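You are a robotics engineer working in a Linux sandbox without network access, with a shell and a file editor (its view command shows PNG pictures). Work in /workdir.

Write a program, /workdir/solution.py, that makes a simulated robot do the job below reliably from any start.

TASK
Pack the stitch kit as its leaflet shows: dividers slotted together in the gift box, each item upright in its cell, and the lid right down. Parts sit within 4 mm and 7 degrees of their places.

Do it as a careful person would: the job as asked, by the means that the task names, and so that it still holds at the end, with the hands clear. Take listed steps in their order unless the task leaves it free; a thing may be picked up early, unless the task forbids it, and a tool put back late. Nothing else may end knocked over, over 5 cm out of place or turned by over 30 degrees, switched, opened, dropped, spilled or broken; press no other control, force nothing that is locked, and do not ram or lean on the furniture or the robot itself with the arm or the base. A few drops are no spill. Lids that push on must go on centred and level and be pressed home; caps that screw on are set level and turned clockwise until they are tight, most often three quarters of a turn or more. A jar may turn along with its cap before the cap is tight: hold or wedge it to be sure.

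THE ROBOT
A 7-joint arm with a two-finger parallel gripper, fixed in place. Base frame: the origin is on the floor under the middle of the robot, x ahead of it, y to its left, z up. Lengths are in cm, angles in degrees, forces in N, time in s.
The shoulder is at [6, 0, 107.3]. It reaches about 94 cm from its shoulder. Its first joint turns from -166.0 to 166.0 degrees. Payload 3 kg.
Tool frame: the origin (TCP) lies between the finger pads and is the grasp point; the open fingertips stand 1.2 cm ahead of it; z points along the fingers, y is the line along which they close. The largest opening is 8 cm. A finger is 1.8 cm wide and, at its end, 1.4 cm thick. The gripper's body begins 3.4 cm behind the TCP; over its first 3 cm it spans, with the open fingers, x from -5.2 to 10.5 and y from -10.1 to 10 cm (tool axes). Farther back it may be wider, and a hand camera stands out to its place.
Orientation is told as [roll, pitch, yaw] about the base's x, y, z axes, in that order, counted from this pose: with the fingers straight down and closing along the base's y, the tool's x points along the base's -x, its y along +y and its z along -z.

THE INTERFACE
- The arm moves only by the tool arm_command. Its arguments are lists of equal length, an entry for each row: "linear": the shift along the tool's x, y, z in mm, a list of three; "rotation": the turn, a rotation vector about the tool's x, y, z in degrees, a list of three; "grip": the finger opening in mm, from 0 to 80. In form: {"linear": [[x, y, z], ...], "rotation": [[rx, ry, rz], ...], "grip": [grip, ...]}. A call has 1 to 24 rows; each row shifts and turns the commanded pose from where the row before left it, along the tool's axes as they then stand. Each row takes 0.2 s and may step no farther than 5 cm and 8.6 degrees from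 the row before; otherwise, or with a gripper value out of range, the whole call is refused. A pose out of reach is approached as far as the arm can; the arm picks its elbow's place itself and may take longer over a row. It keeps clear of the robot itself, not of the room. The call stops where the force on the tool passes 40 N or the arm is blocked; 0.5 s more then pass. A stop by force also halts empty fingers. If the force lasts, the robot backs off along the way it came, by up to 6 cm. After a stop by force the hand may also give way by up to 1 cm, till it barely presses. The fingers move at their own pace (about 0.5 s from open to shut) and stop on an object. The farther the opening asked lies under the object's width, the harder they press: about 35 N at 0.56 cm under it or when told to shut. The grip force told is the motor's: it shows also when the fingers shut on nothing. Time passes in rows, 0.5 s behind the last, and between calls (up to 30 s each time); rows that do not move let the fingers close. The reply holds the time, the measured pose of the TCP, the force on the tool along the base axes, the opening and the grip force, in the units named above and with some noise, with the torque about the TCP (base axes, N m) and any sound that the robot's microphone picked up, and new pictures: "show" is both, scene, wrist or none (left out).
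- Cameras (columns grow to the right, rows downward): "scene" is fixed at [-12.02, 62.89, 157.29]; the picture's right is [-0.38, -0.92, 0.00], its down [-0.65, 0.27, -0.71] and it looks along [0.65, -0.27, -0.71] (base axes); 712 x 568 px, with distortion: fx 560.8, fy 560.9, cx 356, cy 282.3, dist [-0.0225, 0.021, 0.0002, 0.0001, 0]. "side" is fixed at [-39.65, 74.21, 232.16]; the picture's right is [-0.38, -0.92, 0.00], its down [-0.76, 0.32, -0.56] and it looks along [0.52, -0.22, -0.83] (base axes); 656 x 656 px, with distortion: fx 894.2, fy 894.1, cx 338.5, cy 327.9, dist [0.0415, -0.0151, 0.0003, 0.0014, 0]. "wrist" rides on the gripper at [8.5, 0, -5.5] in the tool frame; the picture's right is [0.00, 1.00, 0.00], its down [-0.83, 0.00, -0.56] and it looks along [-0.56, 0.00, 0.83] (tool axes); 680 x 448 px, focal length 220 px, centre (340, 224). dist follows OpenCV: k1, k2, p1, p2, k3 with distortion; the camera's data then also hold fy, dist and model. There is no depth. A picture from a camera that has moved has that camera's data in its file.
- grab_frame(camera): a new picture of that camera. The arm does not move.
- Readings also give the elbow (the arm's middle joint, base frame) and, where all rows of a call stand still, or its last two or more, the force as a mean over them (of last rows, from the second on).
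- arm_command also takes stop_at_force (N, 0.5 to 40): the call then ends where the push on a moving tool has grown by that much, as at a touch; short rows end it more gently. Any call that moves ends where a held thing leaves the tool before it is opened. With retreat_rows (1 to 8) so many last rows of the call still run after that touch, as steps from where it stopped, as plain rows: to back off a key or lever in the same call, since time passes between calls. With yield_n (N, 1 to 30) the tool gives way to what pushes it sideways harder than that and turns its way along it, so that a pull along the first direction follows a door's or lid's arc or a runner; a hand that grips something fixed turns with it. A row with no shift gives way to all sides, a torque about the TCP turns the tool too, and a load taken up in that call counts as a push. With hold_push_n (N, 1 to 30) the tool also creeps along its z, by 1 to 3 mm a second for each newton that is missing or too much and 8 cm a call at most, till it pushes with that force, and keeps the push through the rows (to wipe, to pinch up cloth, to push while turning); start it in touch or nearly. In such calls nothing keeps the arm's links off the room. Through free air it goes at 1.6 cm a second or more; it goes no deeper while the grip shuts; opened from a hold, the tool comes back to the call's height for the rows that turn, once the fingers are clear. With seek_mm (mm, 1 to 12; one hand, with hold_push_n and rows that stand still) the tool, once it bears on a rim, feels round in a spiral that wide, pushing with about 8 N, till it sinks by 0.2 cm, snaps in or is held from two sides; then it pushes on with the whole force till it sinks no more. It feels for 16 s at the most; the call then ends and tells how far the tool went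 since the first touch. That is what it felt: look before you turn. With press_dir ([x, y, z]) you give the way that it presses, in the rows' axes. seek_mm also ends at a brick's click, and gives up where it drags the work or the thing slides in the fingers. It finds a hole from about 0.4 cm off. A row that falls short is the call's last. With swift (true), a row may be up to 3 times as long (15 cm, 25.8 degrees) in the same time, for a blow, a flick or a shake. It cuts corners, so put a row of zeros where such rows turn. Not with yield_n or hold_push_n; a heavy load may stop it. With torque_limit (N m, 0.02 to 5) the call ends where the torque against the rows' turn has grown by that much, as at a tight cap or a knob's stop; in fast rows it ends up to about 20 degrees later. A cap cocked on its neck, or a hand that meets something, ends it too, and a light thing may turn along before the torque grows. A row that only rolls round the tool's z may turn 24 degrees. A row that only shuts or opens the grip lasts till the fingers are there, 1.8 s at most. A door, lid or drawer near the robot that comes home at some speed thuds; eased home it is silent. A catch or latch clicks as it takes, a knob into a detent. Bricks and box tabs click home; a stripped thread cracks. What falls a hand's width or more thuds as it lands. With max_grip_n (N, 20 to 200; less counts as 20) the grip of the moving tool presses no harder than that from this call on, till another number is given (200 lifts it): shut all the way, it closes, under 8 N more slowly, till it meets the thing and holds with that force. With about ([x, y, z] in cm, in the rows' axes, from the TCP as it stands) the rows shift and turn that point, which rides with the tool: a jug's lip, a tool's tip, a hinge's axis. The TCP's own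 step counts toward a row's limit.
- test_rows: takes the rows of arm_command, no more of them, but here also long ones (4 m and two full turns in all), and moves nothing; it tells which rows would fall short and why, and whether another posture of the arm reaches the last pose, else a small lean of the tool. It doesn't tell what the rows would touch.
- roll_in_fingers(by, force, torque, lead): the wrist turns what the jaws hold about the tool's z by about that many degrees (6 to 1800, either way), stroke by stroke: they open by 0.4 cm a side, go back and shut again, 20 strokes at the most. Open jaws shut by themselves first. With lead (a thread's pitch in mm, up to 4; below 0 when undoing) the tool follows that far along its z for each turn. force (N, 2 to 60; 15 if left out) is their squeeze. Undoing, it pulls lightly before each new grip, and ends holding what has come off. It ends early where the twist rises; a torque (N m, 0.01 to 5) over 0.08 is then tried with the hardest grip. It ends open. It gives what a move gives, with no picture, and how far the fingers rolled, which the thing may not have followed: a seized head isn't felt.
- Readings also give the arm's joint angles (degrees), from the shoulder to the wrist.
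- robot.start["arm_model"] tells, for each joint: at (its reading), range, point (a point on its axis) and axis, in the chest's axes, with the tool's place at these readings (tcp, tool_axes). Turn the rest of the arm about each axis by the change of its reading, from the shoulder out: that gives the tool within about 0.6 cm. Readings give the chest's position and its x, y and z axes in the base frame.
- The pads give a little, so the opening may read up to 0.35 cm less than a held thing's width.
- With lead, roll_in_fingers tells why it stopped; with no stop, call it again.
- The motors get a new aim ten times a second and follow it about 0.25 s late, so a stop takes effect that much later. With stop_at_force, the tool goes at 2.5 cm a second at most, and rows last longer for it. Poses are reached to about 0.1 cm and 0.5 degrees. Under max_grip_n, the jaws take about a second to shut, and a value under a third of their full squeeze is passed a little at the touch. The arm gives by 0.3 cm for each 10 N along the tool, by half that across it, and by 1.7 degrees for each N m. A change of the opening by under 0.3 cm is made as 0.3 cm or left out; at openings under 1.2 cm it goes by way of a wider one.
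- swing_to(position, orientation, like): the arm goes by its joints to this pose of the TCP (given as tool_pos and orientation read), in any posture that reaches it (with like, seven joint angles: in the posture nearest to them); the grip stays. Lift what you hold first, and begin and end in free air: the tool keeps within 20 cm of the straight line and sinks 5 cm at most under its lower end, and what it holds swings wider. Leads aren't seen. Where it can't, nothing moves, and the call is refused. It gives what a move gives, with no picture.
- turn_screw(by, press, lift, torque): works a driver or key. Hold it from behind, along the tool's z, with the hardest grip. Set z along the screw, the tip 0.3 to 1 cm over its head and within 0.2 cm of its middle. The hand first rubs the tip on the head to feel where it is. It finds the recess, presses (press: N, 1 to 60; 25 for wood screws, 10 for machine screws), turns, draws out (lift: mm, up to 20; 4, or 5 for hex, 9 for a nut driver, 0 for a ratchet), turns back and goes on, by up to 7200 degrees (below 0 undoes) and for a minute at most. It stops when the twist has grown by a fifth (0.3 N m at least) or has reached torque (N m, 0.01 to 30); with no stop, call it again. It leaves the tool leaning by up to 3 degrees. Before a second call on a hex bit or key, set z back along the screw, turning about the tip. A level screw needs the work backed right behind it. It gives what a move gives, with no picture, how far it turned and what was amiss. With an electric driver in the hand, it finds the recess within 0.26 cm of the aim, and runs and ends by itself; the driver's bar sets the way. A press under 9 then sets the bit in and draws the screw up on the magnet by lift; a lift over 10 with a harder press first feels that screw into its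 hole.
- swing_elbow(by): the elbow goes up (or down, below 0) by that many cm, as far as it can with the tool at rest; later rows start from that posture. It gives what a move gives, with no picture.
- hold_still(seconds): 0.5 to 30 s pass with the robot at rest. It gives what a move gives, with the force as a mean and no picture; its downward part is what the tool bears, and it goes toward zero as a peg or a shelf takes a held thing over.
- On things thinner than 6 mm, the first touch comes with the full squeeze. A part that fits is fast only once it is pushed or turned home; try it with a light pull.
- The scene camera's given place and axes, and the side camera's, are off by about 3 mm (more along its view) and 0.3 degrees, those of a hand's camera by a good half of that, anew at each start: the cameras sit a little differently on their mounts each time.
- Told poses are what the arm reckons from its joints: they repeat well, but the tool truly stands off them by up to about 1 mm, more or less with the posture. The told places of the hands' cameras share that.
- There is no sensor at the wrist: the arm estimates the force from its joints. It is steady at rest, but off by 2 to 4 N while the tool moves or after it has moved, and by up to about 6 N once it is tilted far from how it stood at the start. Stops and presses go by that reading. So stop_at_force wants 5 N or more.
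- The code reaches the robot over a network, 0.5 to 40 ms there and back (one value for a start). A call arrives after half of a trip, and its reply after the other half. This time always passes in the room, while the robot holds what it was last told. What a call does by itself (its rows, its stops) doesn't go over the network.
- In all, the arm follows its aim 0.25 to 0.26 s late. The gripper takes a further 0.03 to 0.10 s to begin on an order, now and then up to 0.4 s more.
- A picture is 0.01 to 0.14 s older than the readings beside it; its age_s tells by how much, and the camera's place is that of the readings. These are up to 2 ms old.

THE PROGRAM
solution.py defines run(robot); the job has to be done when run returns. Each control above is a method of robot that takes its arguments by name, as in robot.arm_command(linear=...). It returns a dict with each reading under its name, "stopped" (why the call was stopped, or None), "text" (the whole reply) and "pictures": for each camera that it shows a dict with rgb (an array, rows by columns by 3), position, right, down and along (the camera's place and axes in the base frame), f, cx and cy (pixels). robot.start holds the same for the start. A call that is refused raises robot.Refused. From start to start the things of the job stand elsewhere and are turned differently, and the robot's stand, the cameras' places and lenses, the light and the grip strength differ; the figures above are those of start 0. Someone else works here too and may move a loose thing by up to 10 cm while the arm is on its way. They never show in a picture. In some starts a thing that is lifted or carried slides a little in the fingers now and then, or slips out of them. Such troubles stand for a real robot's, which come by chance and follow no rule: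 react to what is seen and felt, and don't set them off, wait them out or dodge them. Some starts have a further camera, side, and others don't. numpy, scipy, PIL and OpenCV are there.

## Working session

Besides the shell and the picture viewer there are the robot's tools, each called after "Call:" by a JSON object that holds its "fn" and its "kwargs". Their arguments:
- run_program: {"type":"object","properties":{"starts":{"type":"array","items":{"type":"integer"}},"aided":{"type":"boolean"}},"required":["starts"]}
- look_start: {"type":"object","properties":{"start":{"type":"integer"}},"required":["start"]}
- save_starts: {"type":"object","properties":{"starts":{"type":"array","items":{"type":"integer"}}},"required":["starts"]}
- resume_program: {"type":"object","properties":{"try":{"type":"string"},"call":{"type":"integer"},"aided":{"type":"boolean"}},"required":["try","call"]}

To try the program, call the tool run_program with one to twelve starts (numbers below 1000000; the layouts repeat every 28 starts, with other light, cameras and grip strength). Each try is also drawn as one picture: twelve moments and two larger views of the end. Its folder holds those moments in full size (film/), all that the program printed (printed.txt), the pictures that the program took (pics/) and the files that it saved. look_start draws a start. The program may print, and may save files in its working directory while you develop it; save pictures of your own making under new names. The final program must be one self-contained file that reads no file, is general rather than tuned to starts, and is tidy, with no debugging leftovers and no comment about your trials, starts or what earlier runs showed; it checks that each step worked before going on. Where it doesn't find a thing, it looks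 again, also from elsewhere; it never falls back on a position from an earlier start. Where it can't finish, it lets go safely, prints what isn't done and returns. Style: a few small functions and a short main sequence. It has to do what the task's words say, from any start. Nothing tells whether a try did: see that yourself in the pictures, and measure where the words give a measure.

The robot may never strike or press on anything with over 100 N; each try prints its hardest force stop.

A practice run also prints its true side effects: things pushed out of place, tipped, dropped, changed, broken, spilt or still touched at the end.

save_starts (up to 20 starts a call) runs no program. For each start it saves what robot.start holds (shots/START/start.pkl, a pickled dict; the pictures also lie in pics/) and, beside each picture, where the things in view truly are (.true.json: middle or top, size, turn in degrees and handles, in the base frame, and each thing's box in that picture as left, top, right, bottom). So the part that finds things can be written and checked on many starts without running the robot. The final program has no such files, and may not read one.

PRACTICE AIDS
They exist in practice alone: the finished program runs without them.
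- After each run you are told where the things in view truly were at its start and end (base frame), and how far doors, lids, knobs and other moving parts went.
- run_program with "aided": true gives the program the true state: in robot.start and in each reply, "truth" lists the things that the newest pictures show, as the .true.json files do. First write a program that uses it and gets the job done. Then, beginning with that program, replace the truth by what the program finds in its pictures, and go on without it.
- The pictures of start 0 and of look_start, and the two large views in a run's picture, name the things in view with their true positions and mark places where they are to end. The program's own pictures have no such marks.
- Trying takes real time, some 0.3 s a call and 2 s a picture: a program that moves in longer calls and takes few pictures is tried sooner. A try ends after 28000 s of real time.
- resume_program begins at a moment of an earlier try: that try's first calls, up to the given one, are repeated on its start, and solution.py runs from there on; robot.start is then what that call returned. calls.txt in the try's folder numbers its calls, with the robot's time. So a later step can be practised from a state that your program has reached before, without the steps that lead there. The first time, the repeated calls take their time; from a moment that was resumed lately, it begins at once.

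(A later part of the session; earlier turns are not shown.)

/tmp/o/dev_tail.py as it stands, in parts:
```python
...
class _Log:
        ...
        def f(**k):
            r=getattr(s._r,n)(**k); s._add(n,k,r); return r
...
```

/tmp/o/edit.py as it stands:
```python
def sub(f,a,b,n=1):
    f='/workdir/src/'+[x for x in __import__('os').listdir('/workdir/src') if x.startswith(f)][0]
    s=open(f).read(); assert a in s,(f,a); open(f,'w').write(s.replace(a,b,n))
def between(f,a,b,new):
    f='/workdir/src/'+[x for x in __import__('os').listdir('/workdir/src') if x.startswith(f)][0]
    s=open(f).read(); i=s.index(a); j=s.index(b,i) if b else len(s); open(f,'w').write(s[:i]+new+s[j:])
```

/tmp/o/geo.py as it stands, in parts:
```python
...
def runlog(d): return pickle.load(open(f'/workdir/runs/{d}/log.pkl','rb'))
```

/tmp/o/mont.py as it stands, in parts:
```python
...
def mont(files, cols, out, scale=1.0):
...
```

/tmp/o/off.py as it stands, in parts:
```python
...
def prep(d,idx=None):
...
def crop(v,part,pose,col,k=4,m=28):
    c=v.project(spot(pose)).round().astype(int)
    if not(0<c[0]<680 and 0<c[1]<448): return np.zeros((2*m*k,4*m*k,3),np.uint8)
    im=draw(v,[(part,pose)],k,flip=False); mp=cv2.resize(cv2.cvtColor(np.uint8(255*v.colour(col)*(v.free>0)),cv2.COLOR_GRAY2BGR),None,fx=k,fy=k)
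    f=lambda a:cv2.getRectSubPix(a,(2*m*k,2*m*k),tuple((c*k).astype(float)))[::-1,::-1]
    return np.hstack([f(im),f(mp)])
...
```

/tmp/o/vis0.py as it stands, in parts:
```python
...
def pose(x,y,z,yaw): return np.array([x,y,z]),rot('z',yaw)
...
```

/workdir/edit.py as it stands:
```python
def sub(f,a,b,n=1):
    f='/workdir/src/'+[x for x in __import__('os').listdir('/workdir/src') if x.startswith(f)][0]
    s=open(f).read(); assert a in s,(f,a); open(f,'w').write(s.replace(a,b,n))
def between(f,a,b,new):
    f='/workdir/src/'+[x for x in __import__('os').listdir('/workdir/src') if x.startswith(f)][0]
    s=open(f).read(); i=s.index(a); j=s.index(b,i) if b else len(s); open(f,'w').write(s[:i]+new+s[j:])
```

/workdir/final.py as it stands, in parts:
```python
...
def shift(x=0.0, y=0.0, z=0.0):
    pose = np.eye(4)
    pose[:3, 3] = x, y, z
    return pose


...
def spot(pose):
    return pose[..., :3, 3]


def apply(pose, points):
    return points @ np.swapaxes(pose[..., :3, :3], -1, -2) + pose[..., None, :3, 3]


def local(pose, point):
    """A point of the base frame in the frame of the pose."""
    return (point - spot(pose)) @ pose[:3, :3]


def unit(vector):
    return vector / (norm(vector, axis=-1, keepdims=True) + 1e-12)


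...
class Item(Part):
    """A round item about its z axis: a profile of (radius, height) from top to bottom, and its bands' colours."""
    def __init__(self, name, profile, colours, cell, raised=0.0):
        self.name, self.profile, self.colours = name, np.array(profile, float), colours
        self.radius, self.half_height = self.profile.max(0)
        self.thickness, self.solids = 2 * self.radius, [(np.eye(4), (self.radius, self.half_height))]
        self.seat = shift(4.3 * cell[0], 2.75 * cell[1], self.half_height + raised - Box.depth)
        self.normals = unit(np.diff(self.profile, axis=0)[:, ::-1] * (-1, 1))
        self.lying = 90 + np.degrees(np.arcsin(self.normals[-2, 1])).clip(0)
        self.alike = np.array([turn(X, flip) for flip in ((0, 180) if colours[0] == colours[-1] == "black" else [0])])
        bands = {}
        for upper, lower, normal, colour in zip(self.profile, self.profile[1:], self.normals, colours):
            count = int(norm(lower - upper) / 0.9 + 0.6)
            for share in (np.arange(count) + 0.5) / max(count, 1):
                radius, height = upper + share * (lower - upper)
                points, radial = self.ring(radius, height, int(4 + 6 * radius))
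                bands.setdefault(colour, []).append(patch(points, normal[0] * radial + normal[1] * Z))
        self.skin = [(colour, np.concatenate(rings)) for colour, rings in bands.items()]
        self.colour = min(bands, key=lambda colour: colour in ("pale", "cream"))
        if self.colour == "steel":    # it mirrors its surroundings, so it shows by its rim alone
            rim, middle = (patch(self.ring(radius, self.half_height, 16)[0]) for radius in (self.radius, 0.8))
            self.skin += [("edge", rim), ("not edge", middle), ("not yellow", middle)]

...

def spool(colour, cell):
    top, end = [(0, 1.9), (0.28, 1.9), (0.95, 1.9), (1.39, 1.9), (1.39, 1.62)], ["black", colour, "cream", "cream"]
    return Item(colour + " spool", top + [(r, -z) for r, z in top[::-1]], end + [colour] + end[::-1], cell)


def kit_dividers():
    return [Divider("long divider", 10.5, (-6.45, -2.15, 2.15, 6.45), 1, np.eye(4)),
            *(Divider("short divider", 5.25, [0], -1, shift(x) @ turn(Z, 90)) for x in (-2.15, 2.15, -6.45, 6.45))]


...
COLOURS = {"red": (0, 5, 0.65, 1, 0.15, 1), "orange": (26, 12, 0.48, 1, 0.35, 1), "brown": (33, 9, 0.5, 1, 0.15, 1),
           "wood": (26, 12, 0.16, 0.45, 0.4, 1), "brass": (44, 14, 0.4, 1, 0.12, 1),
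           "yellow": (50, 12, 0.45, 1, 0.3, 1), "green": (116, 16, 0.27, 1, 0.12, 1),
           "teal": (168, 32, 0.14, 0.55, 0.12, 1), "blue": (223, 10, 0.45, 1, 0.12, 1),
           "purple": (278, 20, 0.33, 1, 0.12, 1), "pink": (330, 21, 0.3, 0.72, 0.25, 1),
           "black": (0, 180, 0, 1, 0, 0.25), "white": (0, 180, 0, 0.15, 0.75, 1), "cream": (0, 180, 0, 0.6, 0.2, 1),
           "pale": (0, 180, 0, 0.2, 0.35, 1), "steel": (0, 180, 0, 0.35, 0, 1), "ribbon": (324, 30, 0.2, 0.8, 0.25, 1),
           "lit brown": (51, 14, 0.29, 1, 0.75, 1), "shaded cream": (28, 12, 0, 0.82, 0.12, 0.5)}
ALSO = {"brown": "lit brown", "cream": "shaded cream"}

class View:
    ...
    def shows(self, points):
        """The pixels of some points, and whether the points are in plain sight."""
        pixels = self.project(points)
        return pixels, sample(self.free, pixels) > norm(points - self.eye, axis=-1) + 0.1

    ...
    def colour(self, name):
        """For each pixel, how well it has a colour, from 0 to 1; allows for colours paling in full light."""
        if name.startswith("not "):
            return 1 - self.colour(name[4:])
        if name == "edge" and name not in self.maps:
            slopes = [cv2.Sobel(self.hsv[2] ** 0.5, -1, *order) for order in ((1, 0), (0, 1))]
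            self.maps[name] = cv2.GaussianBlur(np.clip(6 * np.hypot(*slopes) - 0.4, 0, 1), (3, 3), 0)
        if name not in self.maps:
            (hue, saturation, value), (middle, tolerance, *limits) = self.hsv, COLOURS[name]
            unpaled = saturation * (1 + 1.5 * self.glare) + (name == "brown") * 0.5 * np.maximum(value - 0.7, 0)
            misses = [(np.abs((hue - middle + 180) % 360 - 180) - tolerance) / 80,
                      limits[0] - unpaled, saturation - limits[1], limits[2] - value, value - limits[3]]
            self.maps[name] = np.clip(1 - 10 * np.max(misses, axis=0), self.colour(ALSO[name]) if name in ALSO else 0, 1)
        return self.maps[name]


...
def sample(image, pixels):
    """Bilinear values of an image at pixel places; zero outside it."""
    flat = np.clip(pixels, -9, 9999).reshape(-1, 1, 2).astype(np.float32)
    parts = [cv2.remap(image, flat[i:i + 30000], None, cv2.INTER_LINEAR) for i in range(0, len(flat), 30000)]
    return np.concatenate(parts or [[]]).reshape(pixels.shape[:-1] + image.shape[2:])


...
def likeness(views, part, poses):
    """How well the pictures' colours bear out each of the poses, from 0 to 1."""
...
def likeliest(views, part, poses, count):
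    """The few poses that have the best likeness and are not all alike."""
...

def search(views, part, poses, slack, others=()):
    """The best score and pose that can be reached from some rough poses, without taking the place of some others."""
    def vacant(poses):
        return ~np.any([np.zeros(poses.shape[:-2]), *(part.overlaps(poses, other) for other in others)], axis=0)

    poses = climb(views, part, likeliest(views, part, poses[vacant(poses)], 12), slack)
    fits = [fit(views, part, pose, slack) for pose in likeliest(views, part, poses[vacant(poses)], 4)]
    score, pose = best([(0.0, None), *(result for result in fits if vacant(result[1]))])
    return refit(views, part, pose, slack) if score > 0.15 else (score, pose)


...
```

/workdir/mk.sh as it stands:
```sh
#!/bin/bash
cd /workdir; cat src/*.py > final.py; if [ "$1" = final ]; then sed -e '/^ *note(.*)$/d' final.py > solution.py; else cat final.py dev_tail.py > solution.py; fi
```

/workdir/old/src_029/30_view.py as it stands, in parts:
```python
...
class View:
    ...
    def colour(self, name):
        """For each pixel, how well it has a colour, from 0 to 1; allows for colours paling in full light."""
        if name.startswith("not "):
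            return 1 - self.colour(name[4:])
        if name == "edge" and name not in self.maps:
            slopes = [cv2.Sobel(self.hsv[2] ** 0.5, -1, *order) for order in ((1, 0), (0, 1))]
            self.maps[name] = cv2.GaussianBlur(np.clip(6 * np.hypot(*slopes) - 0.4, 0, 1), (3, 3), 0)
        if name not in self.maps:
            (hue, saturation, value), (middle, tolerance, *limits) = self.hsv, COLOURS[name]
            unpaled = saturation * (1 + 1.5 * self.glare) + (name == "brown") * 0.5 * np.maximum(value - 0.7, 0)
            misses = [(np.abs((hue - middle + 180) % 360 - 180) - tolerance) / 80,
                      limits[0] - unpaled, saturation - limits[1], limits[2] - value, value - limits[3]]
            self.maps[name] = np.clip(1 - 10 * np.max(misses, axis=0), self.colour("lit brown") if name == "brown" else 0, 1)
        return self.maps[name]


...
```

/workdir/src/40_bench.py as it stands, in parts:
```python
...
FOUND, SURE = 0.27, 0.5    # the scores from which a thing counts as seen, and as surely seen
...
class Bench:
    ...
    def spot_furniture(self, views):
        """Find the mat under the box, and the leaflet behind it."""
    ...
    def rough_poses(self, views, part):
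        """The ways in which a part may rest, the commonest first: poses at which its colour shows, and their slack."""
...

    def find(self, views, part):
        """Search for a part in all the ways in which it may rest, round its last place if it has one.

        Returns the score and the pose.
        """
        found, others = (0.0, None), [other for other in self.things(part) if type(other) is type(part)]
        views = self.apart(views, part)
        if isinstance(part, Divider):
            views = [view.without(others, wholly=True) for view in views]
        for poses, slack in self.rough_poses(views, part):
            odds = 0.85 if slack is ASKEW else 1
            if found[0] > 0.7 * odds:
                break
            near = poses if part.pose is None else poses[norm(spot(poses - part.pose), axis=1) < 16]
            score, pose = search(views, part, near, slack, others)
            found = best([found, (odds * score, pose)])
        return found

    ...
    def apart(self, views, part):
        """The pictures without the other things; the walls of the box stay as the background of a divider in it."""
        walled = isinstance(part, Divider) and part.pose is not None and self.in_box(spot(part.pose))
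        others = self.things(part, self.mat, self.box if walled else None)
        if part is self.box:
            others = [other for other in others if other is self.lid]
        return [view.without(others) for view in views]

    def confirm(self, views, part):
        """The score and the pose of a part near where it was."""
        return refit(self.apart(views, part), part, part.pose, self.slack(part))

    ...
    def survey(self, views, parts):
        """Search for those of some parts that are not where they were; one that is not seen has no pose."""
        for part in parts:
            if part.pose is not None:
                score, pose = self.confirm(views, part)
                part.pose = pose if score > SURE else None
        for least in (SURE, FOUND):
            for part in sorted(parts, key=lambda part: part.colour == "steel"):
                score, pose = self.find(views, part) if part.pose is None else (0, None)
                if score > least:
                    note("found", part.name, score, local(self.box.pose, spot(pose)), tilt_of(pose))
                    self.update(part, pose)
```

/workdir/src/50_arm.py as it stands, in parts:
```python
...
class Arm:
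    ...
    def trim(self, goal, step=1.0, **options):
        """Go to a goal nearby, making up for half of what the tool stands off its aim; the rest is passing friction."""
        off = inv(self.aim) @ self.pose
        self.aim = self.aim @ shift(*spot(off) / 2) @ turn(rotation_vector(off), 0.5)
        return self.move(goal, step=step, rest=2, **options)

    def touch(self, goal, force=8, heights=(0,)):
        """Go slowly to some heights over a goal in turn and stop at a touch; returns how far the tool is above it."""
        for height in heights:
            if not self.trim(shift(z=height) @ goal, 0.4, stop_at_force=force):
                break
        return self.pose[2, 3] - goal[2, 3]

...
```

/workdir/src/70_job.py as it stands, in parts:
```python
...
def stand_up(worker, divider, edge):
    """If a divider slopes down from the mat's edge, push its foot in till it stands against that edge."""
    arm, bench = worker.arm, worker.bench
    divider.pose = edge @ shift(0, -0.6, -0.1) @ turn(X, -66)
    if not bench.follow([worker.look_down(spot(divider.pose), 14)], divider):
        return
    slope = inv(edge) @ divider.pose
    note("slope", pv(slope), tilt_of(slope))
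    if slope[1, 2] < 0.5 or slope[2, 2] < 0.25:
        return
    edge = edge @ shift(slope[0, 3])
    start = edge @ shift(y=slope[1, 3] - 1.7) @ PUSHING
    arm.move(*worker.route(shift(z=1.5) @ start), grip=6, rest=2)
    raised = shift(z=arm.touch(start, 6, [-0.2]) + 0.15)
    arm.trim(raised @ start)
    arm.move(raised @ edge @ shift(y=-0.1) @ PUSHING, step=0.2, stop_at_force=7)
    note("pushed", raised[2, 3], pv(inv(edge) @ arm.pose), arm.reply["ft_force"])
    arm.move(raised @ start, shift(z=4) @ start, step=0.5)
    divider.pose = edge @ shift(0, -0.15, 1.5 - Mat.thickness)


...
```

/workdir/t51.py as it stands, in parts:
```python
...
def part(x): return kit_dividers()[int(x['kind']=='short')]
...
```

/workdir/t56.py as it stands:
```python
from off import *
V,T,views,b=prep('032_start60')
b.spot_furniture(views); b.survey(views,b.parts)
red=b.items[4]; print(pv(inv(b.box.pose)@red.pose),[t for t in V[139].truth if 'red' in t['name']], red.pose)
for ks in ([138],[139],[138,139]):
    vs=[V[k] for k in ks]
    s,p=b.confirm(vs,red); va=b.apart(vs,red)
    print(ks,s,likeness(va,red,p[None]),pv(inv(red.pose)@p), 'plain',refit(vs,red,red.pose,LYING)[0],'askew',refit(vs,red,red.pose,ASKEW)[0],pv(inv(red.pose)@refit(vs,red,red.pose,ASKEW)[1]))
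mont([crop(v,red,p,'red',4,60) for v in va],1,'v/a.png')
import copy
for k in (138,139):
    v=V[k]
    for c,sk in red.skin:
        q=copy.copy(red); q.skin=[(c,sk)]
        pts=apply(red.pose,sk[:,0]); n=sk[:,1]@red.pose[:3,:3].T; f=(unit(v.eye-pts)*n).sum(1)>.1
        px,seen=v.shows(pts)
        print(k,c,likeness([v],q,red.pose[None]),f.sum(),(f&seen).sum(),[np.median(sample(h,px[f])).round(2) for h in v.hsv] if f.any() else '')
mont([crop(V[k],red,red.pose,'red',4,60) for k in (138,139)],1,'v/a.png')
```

```bash
cd /workdir && export OMP_NUM_THREADS=1 OPENBLAS_NUM_THREADS=1; python3 fin.py 035; grep -E "black" runs/035_start88/notes.txt | cut -c1-150 | head -24; echo; python3 summ.py 035_start89 | cut -c1-170; grep -h -E "^\[[0-9]+\] +(ADRIFT)? ?\[" runs/035_*/notes.txt | head -20
```

```text
035_start84 15 parts; worst [(0.18, 'red spool'), (0.15, 'blue spool'), (0.14, 'short divider3')] tilt 0 yaw 1.0
035_start85 15 parts; worst [(0.24, 'blue spool'), (0.18, 'purple spool'), (0.16, 'green spool')] tilt 0 yaw 1.0
035_start86 15 parts; worst [(0.15, 'black spool'), (0.14, 'long divider'), (0.14, 'short divider3')] tilt 0 yaw 1.0
035_start87 15 parts; worst [(0.18, 'black spool'), (0.17, 'green spool'), (0.16, 'pin tin')] tilt 0 yaw 1.0
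035_start88 15 parts; worst [(39.61, 'black spool'), (0.21, 'bead pot'), (0.17, 'short divider0')] tilt 0 yaw 1.0
035_start89 15 parts; worst [(0.17, 'green spool'), (0.15, 'yellow spool'), (0.15, 'bead pot')] tilt 0 yaw 0
035_start90 15 parts; worst [(0.17, 'short divider3'), (0.16, 'black spool'), (0.15, 'short divider0')] tilt 0 yaw 0.0
035_start91 15 parts; worst [(0.18, 'red spool'), (0.16, 'purple spool'), (0.15, 'blue spool')] tilt 1 yaw 1.0
035_start92 15 parts; worst [(0.19, 'red spool'), (0.18, 'short divider2'), (0.18, 'black spool')] tilt 0 yaw 1.0
035_start93 15 parts; worst [(0.18, 'purple spool'), (0.11, 'blue spool'), (0.1, 'pin tin')] tilt 0 yaw 0
035_start94 15 parts; worst [(0.15, 'bead pot'), (0.14, 'short divider3'), (0.14, 'red spool')] tilt 0 yaw 1.0
035_start95 15 parts; worst [(0.27, 'yellow spool'), (0.19, 'black spool'), (0.15, 'bead pot')] tilt 3 yaw 1.0
[235] found black spool 0.29 [ 6.78  4.76 -1.51] 38.17
[235] plan black spool inf
[236] follow black spool 0.26 [  0.27   0.88  -0.04   3.3  -10.51  -0.1 ]
[242] found black spool 0.28 [ 6.87  4.75 -1.51] 37.06
[242] plan black spool inf
[243] follow black spool 0.24 [ 0.33  0.18  0.58  0.73 -9.03  0.03]
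[249] found black spool 0.34 [ 4.63  4.73 -2.28] 26.71
[249] plan black spool inf
[250] follow black spool 0.27 [-0.02 -0.77 -0.1  -0.96  5.1  -0.05]
[256] found black spool 0.30 [ 6.86  4.8  -1.5 ] 40.13
[256] plan black spool inf
[257] follow black spool 0.20 [ 0.06  0.78  0.23  1.88 -6.92  0.03]
[263] found black spool 0.30 [ 6.9   4.86 -1.54] 41.33
[263] plan black spool inf
[264] follow black spool 0.27 [  0.3    0.89  -0.24  -0.54 -10.6   -0.11]
[264] plan black spool inf
[265] follow black spool 0.36 [ 0.27  0.12 -0.29  0.77 -2.14  5.06]
[265] plan black spool inf
[271] found black spool 0.28 [ 6.67  4.76 -1.79] 33.18
[271] plan black spool inf
[272] follow black spool 0.27 [ 0.15  0.94 -0.16 -0.72  2.15 -0.23]
[278] found black spool 0.37 [-4.43  4.87 -1.93] 41.90
[278] plan black spool inf
[279] follow black spool 0.37 [-0.28  0.06 -0.07  1.55 -0.1   0.36]

== 035_start89 287 calls The kit is packed.
 [9] found thimble 0.74 [ -9.12 -21.21 -4.63] 92.40 ERR 0.1 truetilt 96
 [66] STOP in row 8: the held thing left the tool; the comma F=[-0.4, -0.9, 0.4] z=[61.39, 35.52, 87.33]
 [66] heard: thud
 [66] LOST short divider
 [72] found short divider 0.80 [13.17 -5.69 -4.42] 90.00
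 [72] pinch 9 3.10
 [73] pinch 9 3.10
 [75] take short divider 0.06 [ 3. 1.05 0 0. 127.28 127.28]
 [81] put down short divider -0.03 0 [ 42.05 29.24 75.03 41.82 100.8 100.8 ]
 [84] slope [ -0.15 -0.61 -0.02 -62.87 0.24 0.15] 62.87
 [86] STOP in row 6: the force on the tool passed its limit F=[0.7, -1.2, 0.6] z=[40.11, 27.52, 75.23]
 [88] STOP in row 12: the force on the tool changed by as mu F=[-1.0, -3.4, 1.5] z=[41.46, 28.9, 75.37]
 [88] pushed 0.20 [ -0.02 -1.25 0.49 127.08 -127.38 0.11] [-1.0, -3.4, 1.5]
 [200] plan thimble 38.55
 [202] plan thimble 38.50
 [204] out of reach, approached as far as the arm can: row 6 (row 6: joint 6 at its end (1 is at the shoulder); short by 0.3 cm and 0.0 degrees)
 [204] take thimble 3.00 [ 0.91 0 0.76 0 66. 0 ]
 [206] plan thimble 49.00
 [208] plan thimble 49.00
 [210] take thimble -0.03 [ 0.95 0 0.31 0 72. 0 ]
 [215] put down thimble -0.02 1 [ 36.12 50.18 76.25 18.62 -18.94 87.6 ]
 [219] follow thimble 0.81 [ 0.5 0.21 0.01 0 0 0. ]
 [263] inspect white tin 0.87 [-0.36 0.38 0 0. 0 0 ]
 [265] STOP in row 10: the force on the tool changed by as mu F=[-0.6, 0.1, 2.1] z=[51.34, 43.98, 79.9]
 [267] slid [-0.01 -0.52 0 ] [-0.3, 1.9, 6.6] [51.39, 43.6, 79.9] [ 51.35 43.92 79.9 0 0 135.03]
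 [269] [-0.06 -0.11 -0.41]
 [271] [-0.02 0 -0.39]
 [272] [-0.07 -0.03 -0.38]
 [281] lid -0.02 [ 0.02 -0.13 0.03 -0.06 0.15 0.07]
 [282] STOP in row 4: the force on the tool changed by as muc F=[0.3, 0.0, 5.2] z=[56.38, 41.95, 81.12]
 [285] lid on 0.84 [ 0.15 0.04 -0.05 -0.21 0.06 0 ]
[295]  [-0.13  0.35 -0.08]
[300]  [-0.15  0.34 -0.15]
[269]  [-0.06 -0.11 -0.41]
[271]  [-0.02 -0.   -0.39]
[272]  [-0.07 -0.03 -0.38]
[238]  [-0.1  -0.06 -0.34]
[239]  [-0.14 -0.09 -0.36]
[240]  [-0.11 -0.09 -0.4 ]
[241]  [-0.12 -0.12 -0.38]
[242]  [-0.13 -0.07 -0.45]
[231]  [-0.09 -0.06 -0.37]
[232]  [-0.08 -0.01 -0.47]
[233]  [-0.12  0.   -0.45]
[234]  [-0.15 -0.09 -0.43]
[235]  [-0.1  -0.04 -0.44]
[236]  [-0.11 -0.08 -0.38]
[237]  [-0.09 -0.15 -0.41]
```

```bash
cd /workdir && export OMP_NUM_THREADS=1 OPENBLAS_NUM_THREADS=1 && head -22 runs/035_start88/notes.txt | cut -c1-170; cat > t59.py <<'E'
from off import *
import copy
V,T,views,b=prep('035_start88')
b.spot_furniture(views); b.survey(views,[p for p in b.parts if p.name!='black spool'])
p=b.items[9]; t=[t for t in T if 'black' in t['name']][0]; pose=shift(*t['centre']); p.pose=pose
print(b.confirm(views,p)[0],likeness(views,p,pose[None]))
for v in views:
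    for c,sk in p.skin:
        q=copy.copy(p); q.skin=[(c,sk)]
        pts=apply(pose,sk[:,0]); n=sk[:,1]@pose[:3,:3].T; f=(unit(v.eye-pts)*n).sum(1)>.1
        px,seen=v.shows(pts)
        if (f&seen).any(): print(c,likeness([v],q,pose[None]),f.sum(),(f&seen).sum(),[float(np.median(sample(h,px[f&seen])).round(2)) for h in v.hsv])
p.pose=None; print(b.find(views,p)[0])
mont([crop(v,p,pose,'black',4,35) for v in views[:4]],2,'v/a.png')
E
python3 t59.py
```

```text
[3] calibrated 0.97 [ 0.02 -0.08  0.14 -0.    0.   -0.01]
[9] mat 0.48
[9] box [ 63.3   27.98  79.59  -0.    -0.   -44.98] mat [-0.04 -1.5  -4.6   0.    0.   -0.07] [40. 17.] leaflet [ 1.62 22.98 -5.5   0.    0.    7.66] [1.   1.09 1.3 ]
[9] found long divider 0.51 [ -0.05 -13.52  -3.12] 0.00
[9] found short divider 0.69 [27.93 -9.05 -3.06] 0.00
[9] found short divider 0.62 [22.74 -9.04 -3.06] 0.00
[9] found short divider 0.61 [33.14 -9.05 -3.09] 0.00
[9] found short divider 0.54 [17.54 -9.   -3.05] 0.00
[9] found lid 0.86 [26.49  6.95 -2.63] 0.00
[9] found purple spool 0.74 [-38.15 -13.37  -2.69] 0.00
[9] found blue spool 0.65 [13.92 -6.71 -2.65] 0.00
[9] found green spool 0.67 [-17.83  11.69  -2.69] 0.00
[9] found yellow spool 0.66 [-35.9    3.28  -2.69] 0.00
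[9] found red spool 0.53 [-27.27  18.55  -4.13] 90.00
[9] found tape measure 0.74 [-24.32  -6.48  -3.75] 0.00
[9] found thimble 0.59 [-15.05  -8.55  -3.54] 0.00
[9] found bead pot 0.67 [-29.95   8.99  -2.77] 0.00
[9] found white tin 0.64 [  2.7  -19.26  -3.97] 29.35
[9] found pin tin 0.69 [-35.02  -8.34  -3.77] 0.00
[10] follow long divider 0.47 [ 0.15  0.05 -0.    0.   -0.   -0.1 ]
[10]    then 0.47 [ 0.15  0.05 -0.    0.   -0.   -0.1 ]
[12] take long divider -0.07 [ 0.   0.   1.3  0.  -0.   0. ] [  53.84   18.38   77.77  -69.11 -166.21    0.  ]
0.6035792295591963 [0.83]
black [0.78] 23 23 [32.5099983215332, 0.3799999952316284, 0.20999999344348907]
cream [0.9] 11 11 [60.38999938964844, 0.07999999821186066, 0.9399999976158142]
black [0.63] 27 27 [34.72999954223633, 0.3700000047683716, 0.25999999046325684]
cream [0.9] 11 11 [72.80000305175781, 0.05000000074505806, 0.9300000071525574]
black [0.68] 27 27 [34.380001068115234, 0.36000001430511475, 0.2199999988079071]
cream [0.9] 11 11 [54.279998779296875, 0.10000000149011612, 0.9599999785423279]
black [0.62] 27 27 [27.959999084472656, 0.33000001311302185, 0.18000000715255737]
cream [0.9] 11 11 [47.27000045776367, 0.12999999523162842, 0.9300000071525574]
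black [0.61] 27 27 [28.34000015258789, 0.30000001192092896, 0.23999999463558197]
cream [0.89] 11 11 [61.83000183105469, 0.07000000029802322, 0.9399999976158142]
0.24503202006443273
```

View /workdir/v/a.png

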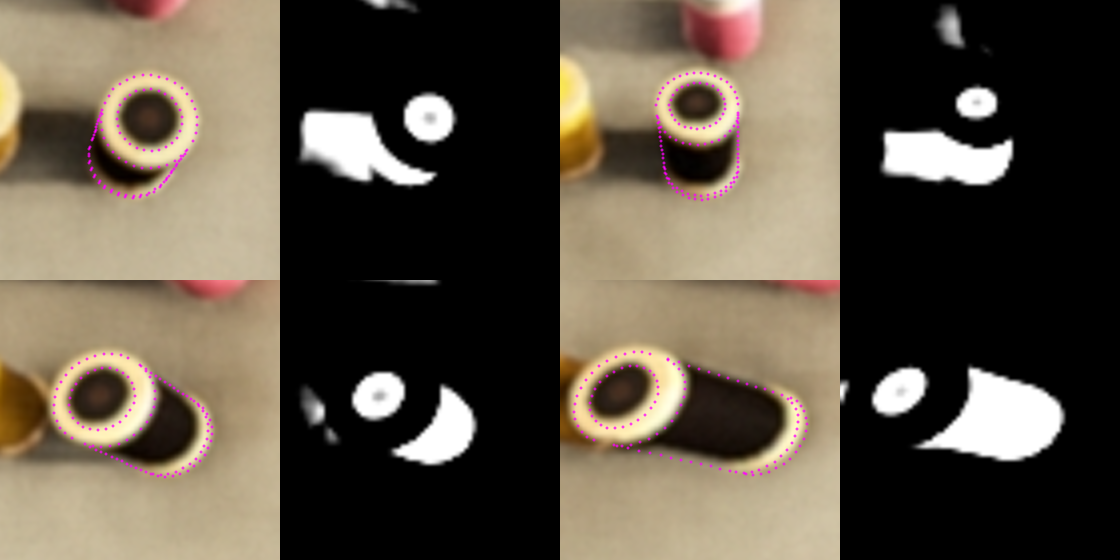

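```bash
cd /workdir && export OMP_NUM_THREADS=1 OPENBLAS_NUM_THREADS=1 && cat > t60.py <<'E'
from off import *
V,T,views,b=prep('035_start88')
b.spot_furniture(views); b.survey(views,[p for p in b.parts if p.name not in('black spool','pin tin')])
p=b.items[9]; t=[t for t in T if 'black' in t['name']][0]; pose=shift(*t['centre'])
for sc in (COLOURS['shaded cream'],(28,12,0.55,0.82,0.2,0.5),(28,12,0.55,0.82,0.25,0.5),(0,0,2,2,2,2)):
    S.COLOURS['shaded cream']=sc
    for v in views: v.maps.clear()
    va=b.apart(views,p); poses,slack=next(b.rough_poses(va,p))
    top=likeliest(va,p,poses,60); d=norm(spot(top-pose),axis=1)
    print(sc,'rank',np.nonzero(d<1)[0],likeness(va,p,top[:12]),likeness(va,p,top[d<1]),b.find(views,p)[0])
    print(local(b.box.pose,spot(top[:8])).round(0).tolist())
E
python3 t60.py; cat t8.py
```

```text
(28, 12, 0, 0.82, 0.12, 0.5) rank [36] [0.85 0.85 0.85 0.85 0.84 0.84 0.83 0.83 0.83 0.82 0.82 0.82] [0.79] 0.24503202006443273
[[14.0, -25.0, -4.0], [-32.0, -23.0, -4.0], [23.0, -26.0, -4.0], [21.0, -27.0, -4.0], [-12.0, 2.0, -3.0], [24.0, -27.0, -4.0], [20.0, -26.0, -4.0], [22.0, -27.0, -4.0]]
(28, 12, 0.55, 0.82, 0.2, 0.5) rank [29] [0.85 0.85 0.85 0.85 0.84 0.84 0.83 0.83 0.82 0.82 0.82 0.82] [0.79] 0.2820864570197108
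[[14.0, -25.0, -4.0], [-32.0, -23.0, -4.0], [23.0, -26.0, -4.0], [21.0, -27.0, -4.0], [-12.0, 2.0, -3.0], [24.0, -27.0, -4.0], [20.0, -26.0, -4.0], [22.0, -26.0, -4.0]]
(28, 12, 0.55, 0.82, 0.25, 0.5) rank [23] [0.85 0.85 0.84 0.84 0.84 0.82 0.82 0.82 0.82 0.82 0.82 0.82] [0.79] 0.2820864570197108
[[14.0, -25.0, -4.0], [-32.0, -23.0, -4.0], [-12.0, 2.0, -3.0], [23.0, -26.0, -4.0], [24.0, -27.0, -4.0], [-12.0, -0.0, -3.0], [20.0, -26.0, -4.0], [12.0, -25.0, -4.0]]
(0, 0, 2, 2, 2, 2) rank [17] [0.85 0.85 0.84 0.84 0.82 0.82 0.82 0.82 0.82 0.82 0.81 0.81] [0.79] 0.2820864570197108
[[-32.0, -23.0, -4.0], [14.0, -26.0, -4.0], [-12.0, 2.0, -3.0], [24.0, -27.0, -4.0], [14.0, -25.0, -4.0], [-12.0, -0.0, -3.0], [12.0, -25.0, -4.0], [-31.0, -23.0, -4.0]]
from off import *
import time,sys,multiprocessing as mp
def one(d):
    scores={}
    def note(*a):
        if a[0]=="mat": scores["mat"]=np.array(a[1:])
        if a[0]=='found': scores.setdefault(a[1],[]).append(a[2])
    S.note=note
    V=runviews(d); T=geo.runlog(d)[0][2]['truth']; views=[V[k] for k in list(V)[slice(1,4) if d[:3]=='006' else slice(2,7) if d<'011' else slice(2,8)]]
    t0=time.time(); b=Bench(); tb=tp(T[0])@shift(z=2.3)
    b.spot_box(views,spot(tb)+.7,5,(-3,0,3))
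    ring=apply(b.box.pose, corners((-22, -19, -16, 16), span(-12, 10, 2), [-Box.height]))
    g=grey_gains(np.concatenate([v.colours_at(ring) for v in views]))
    for v in views: v.balance(g)
    b.spot_furniture(views)
    b.survey(views,b.dividers); b.stands=[Stand(x) for x in b.dividers if x.pose is not None]; b.survey(views,b.parts)
    o=f"{d} {time.time()-t0:.0f}s box {pv(inv(tb)@b.box.pose)[[0,1,2,5]]} mat {pv(inv(tb)@b.mat.pose)[[0,1,5]]} {b.mat.half} {scores['mat']} "
    out=[]
    for p in [b.lid,*b.dividers,*b.items]:
        t=[x for x in T if all(w in x['name'] for w in p.name.split())]
        if p.pose is None: out.append(f"{p.name} MISSING"); continue
        s=scores[p.name].pop(0) if "short" in p.name else scores[p.name][-1]; t=min(t,key=lambda x:norm(spot(p.pose)-x['centre'])) if t else None
        e=norm(spot(p.pose)-t['centre']) if t else 0; ti=tilt_of(p.pose)
        if s<.55 or e>.35 or ti>1 or (t and t['tilt']>3): out.append(f"{p.name.split()[0]} {s:.2f} e{e:.1f}"+(f" t{ti:.0f}/{t['tilt'] if t else ''}" if ti>1 or (t and t['tilt']>3) else ''))
    return o+'; '.join(out), draw(views[0],[(p,p.pose) for p in [b.mat,b.box,b.lid,*b.dividers,*b.items] if p.pose is not None],1)
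if __name__=='__main__':
    import glob,os
    ds=sorted(sum([[os.path.basename(x) for x in glob.glob(f'runs/{a}*')] for a in sys.argv[1:]],[]))
    with mp.Pool(2) as P: R=P.map(one,ds,1)
    for o,_ in R: print(o)
    mont([r[1] for r in R],2,'v/a.png')
```

```bash
cd /workdir && export OMP_NUM_THREADS=1 OPENBLAS_NUM_THREADS=1 && python3 - <<'E'
from edit import *
sub('30',''', "shaded cream": (28, 12, 0, 0.82, 0.12, 0.5)}
ALSO = {"brown": "lit brown", "cream": "shaded cream"}''','}')
sub('30','''self.colour(ALSO[name]) if name in ALSO else 0, 1)''','''self.colour("lit brown") if name == "brown" else 0, 1)''')
sub('30',''' "white": (0, 180, 0, 0.15, 0.75, 1), "cream": (0, 180, 0, 0.6, 0.2, 1),''',''' "white": (0, 180, 0, 0.15, 0.75, 1),''')
sub('20','''        self.colour = min(bands, key=lambda colour: colour in ("pale", "cream"))''','''        self.colour = next(colour for colour in bands if colour != "pale")''')
between('20','def spool(','def kit_dividers','''def spool(colour, cell):
    top = [(0, 1.9), (0.28, 1.9), (0.95, 1.9), (1.39, 1.9), (1.39, 1.62)]
    end = ["black", colour, "not " + colour, "not " + colour]
    return Item(colour + " spool", top + [(r, -z) for r, z in top[::-1]], end + [colour] + end[::-1], cell)


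''')
sub('30','''def search(views, part, poses, slack, others=()):
    """The best score and pose that can be reached from some rough poses, without taking the place of some others."""''','''def search(views, part, poses, slack, others=(), tries=4):
    """The best score and pose that can be reached from some rough poses, without taking the place of some others."""''')
sub('30','poses[vacant(poses)], 12), slack)','poses[vacant(poses)], 3 * tries), slack)')
sub('30','likeliest(views, part, poses[vacant(poses)], 4)]','likeliest(views, part, poses[vacant(poses)], tries)]')
sub('40','def find(self, views, part):','def find(self, views, part, tries=4):')
sub('40','search(views, part, near, slack, others)','search(views, part, near, slack, others, tries)')
sub('40','for least in (SURE, FOUND):','for least, tries in ((SURE, 4), (FOUND, 16)):')
sub('40','self.find(views, part) if part.pose is None else (0, None)','self.find(views, part, tries) if part.pose is None else (0, None)')
E
./mk.sh; grep -n cream src/*; python3 t56.py | grep -E "^\[13"; timeout 560 python3 t8.py 035 034
```

```text
[138] 0.700655771538431 [0.89] [ 0.02 -0.   -0.12 -0.48 -0.   -0.  ] plain 0.700655771538431 askew 0.7043990924067098 [ 0.04 -0.   -0.13 -0.43 -0.42 -0.43]
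[139] 0.6552943385485372 [0.79] [ 0.03  0.01 -0.06 -0.14 -0.   -0.  ] plain 0.6552943385485372 askew 0.6779031915802597 [ 0.13  0.   -0.02 -0.19 -1.81 -0.11]
[138, 139] 0.7317815098940489 [0.94] [-0.03  0.   -0.08 -0.21 -0.   -0.  ] plain 0.7317815098940489 askew 0.7377676860780653 [-0.03  0.   -0.08 -0.21 -0.28 -1.85]
Still running in the background as job /tmp/bash_jobs.1000/b56462ca88d9 (pid 11967).
```

```bash
cd /workdir && export OMP_NUM_THREADS=1 OPENBLAS_NUM_THREADS=1 && sed -i 's/    with mp.Pool(2) as P: R=P.map(one,ds,1)/    R=[]\n    with mp.Pool(2) as P:\n        for r in P.imap(one,ds): R.append(r); print(r[0],flush=True)/; /for o,_ in R: print(o)/d' t8.py && (timeout 1500 python3 t8.py 035 034 > t8.out 2>&1 &) ; sleep 420; cat t8.out | cut -c1-260; python3 - <<'E'
import geo
L=geo.runlog('035_start89')
for i in range(84,90):
    n,k,r=L[i]; print(i,len(k.get('linear',[])),k.get('stop_at_force'),r['t'],r['tool_pos'],r['ft_force'],(r['stopped'] or '')[:230])
E
```

```text
034_start72 109s box [ 0.02 -0.03  0.   -0.18] mat [-0.03 -1.51 -0.15] [40. 17.] [0.49] long 0.50 e0.1; thimble 0.53 e0.1
034_start73 64s box [ 0.    0.16  0.06 -0.12] mat [-0.04 -1.33 -0.04] [40. 17.] [0.72] 
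034_start74 83s box [ 0.19 -0.02  0.08 -0.04] mat [ 0.2  -1.53 -0.06] [40. 17.] [0.58] red 0.56 e0.1 t90/90; white 0.69 e0.0 t28/
034_start75 88s box [0.12 0.06 0.07 0.05] mat [ 0.1  -1.43 -0.02] [40. 17.] [0.65] white 0.74 e0.0 t24/
034_start76 59s box [-0.03  0.05  0.02 -0.06] mat [-0.07 -1.45 -0.03] [40. 17.] [0.55] 
034_start77 67s box [-0.05  0.02 -0.07  0.04] mat [-0.14 -1.59  0.06] [40. 17.] [0.56] pin 0.60 e0.2 t25/23
034_start78 76s box [-0.03 -0.01 -0.01  0.16] mat [-0.01 -1.59  0.17] [40. 17.] [0.57] 
034_start79 85s box [-0.02  0.03 -0.02 -0.07] mat [-0.1  -1.51 -0.1 ] [40. 17.] [0.34] long 0.50 e0.1
034_start80 58s box [-0.07  0.23  0.08  0.02] mat [-0.11 -1.23  0.04] [40. 17.] [0.63] 
84 16 None 245.6 [46.55, 33.99, 83.31] [-1.7, -0.3, -0.1] 
85 8 None 249.8 [40.08, 27.49, 76.71] [-0.3, -1.2, 0.8] 
86 7 6 251.4 [40.11, 27.52, 75.23] [0.7, -1.2, 0.6] stopped in row 6: the force on the tool passed its limit at 40 N (the readings are from after the stop); the commanded pose is now the measured one
87 3 None 252.6 [40.13, 27.5, 75.38] [-0.6, 0.4, 0.4] 
88 12 7 255.8 [41.46, 28.9, 75.37] [-1.0, -3.4, 1.5] stopped in row 12: the force on the tool changed by as much as was asked; the commanded pose now lies on the row's line, as far along as the tool got
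89 12 None 258.7 [40.15, 27.44, 79.2] [0.0, -1.0, -1.9] 
```

```bash
cd /workdir && ps -eo pid,etimes,pcpu,cmd --sort=-pcpu | head -8; python3 - <<'E'
from edit import *
sub('50','def touch(self, goal, force=8, heights=(0,)):','def touch(self, goal, force=8, heights=(0,), step=0.4):')
sub('50','if not self.trim(shift(z=height) @ goal, 0.4, stop_at_force=force):','if not self.trim(shift(z=height) @ goal, step, stop_at_force=force):')
sub('70','arm.touch(start, 6, [-0.2]) + 0.15','arm.touch(start, 6, [-0.2], 0.1) + 0.15')
E
sleep 400; cut -c1-260 t8.out | tail -n +10
```

```text
  PID ELAPSED %CPU CMD
11379    4221  1.0 [kdamond.0]
    1   54412  0.4 /process_api --firecracker-init --addr 0.0.0.0:2024 --max-ws-buffer-size 32768 --block-local-connections --log-vsock-port 5002 --control-vsock-port 5001 --listen-vsock-port 2024 --tcp-readiness-only --auth-required
   51   54412  0.2 [kswapd0]
034_start81 82s box [ 0.09  0.14  0.05 -0.16] mat [ 0.09 -1.38 -0.16] [40. 17.] [0.63] long 0.54 e0.0; yellow 0.67 e0.2 t90/90
034_start82 59s box [-0.11  0.08 -0.07 -0.  ] mat [-0.16 -1.42  0.02] [40. 17.] [0.66] blue 0.76 e0.1 t90/90; bead 0.75 e0.1 t90/90
034_start83 76s box [ 0.01  0.07 -0.09  0.05] mat [-0.05 -1.44  0.02] [40. 17.] [0.49] red 0.71 e0.1 t90/90; pin 0.58 e0.1 t31/28; white 0.75 e0.0 t23/
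035_start84 57s box [-0.    0.05  0.05  0.1 ] mat [ 0.04 -1.45  0.04] [40. 17.] [0.59] long 0.53 e0.2
035_start85 74s box [ 0.27  0.05  0.02 -0.02] mat [ 0.26 -1.46 -0.09] [40. 17.] [0.44] long 0.53 e0.1; tape 0.64 e0.2 t29/26
035_start86 61s box [-0.03  0.03 -0.04 -0.05] mat [-0.17 -1.95  0.59] [40. 17.] [0.58] 
035_start87 82s box [ 0.13  0.11  0.05 -0.  ] mat [ 0.13 -1.39 -0.07] [40. 17.] [0.66] 
035_start88 95s box [-0.05  0.05  0.09  0.03] mat [-0.09 -1.45 -0.04] [40. 17.] [0.49] long 0.53 e0.1; red 0.53 e0.2 t90/90; white 0.66 e0.0 t29/
035_start89 51s box [ 0.12  0.   -0.03 -0.03] mat [ 0.1  -1.51 -0.07] [40. 17.] [0.63] thimble 0.73 e0.1 t95/96
035_start90 63s box [ 0.02  0.02  0.05 -0.01] mat [-0.   -1.49 -0.04] [40. 17.] [0.57] pin 0.60 e0.1 t27/29; white 0.74 e0.0 t31/
```

```bash
cd /workdir && sleep 120; cut -c1-260 t8.out | tail -n +20; ./mk.sh
```

```text
035_start91 82s box [-0.03  0.01  0.03 -0.  ] mat [-0.08 -1.49  0.02] [40. 17.] [0.53] tape 0.71 e0.2 t29/26; white 0.73 e0.0 t27/
035_start92 60s box [0.05 0.06 0.03 0.09] mat [ 0.01 -1.48  0.1 ] [40. 17.] [0.49] purple 0.75 e0.0 t90/90; bead 0.72 e0.1 t90/90
035_start93 70s box [-0.06  0.1   0.03 -0.04] mat [-0.1  -1.33 -0.02] [40. 17.] [0.58] pin 0.58 e0.2 t34/30
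035_start94 79s box [ 0.   -0.05  0.03 -0.07] mat [-0.03 -1.55 -0.13] [40. 17.] [0.49] long 0.50 e0.1; pin 0.58 e0.2 t32/31
```

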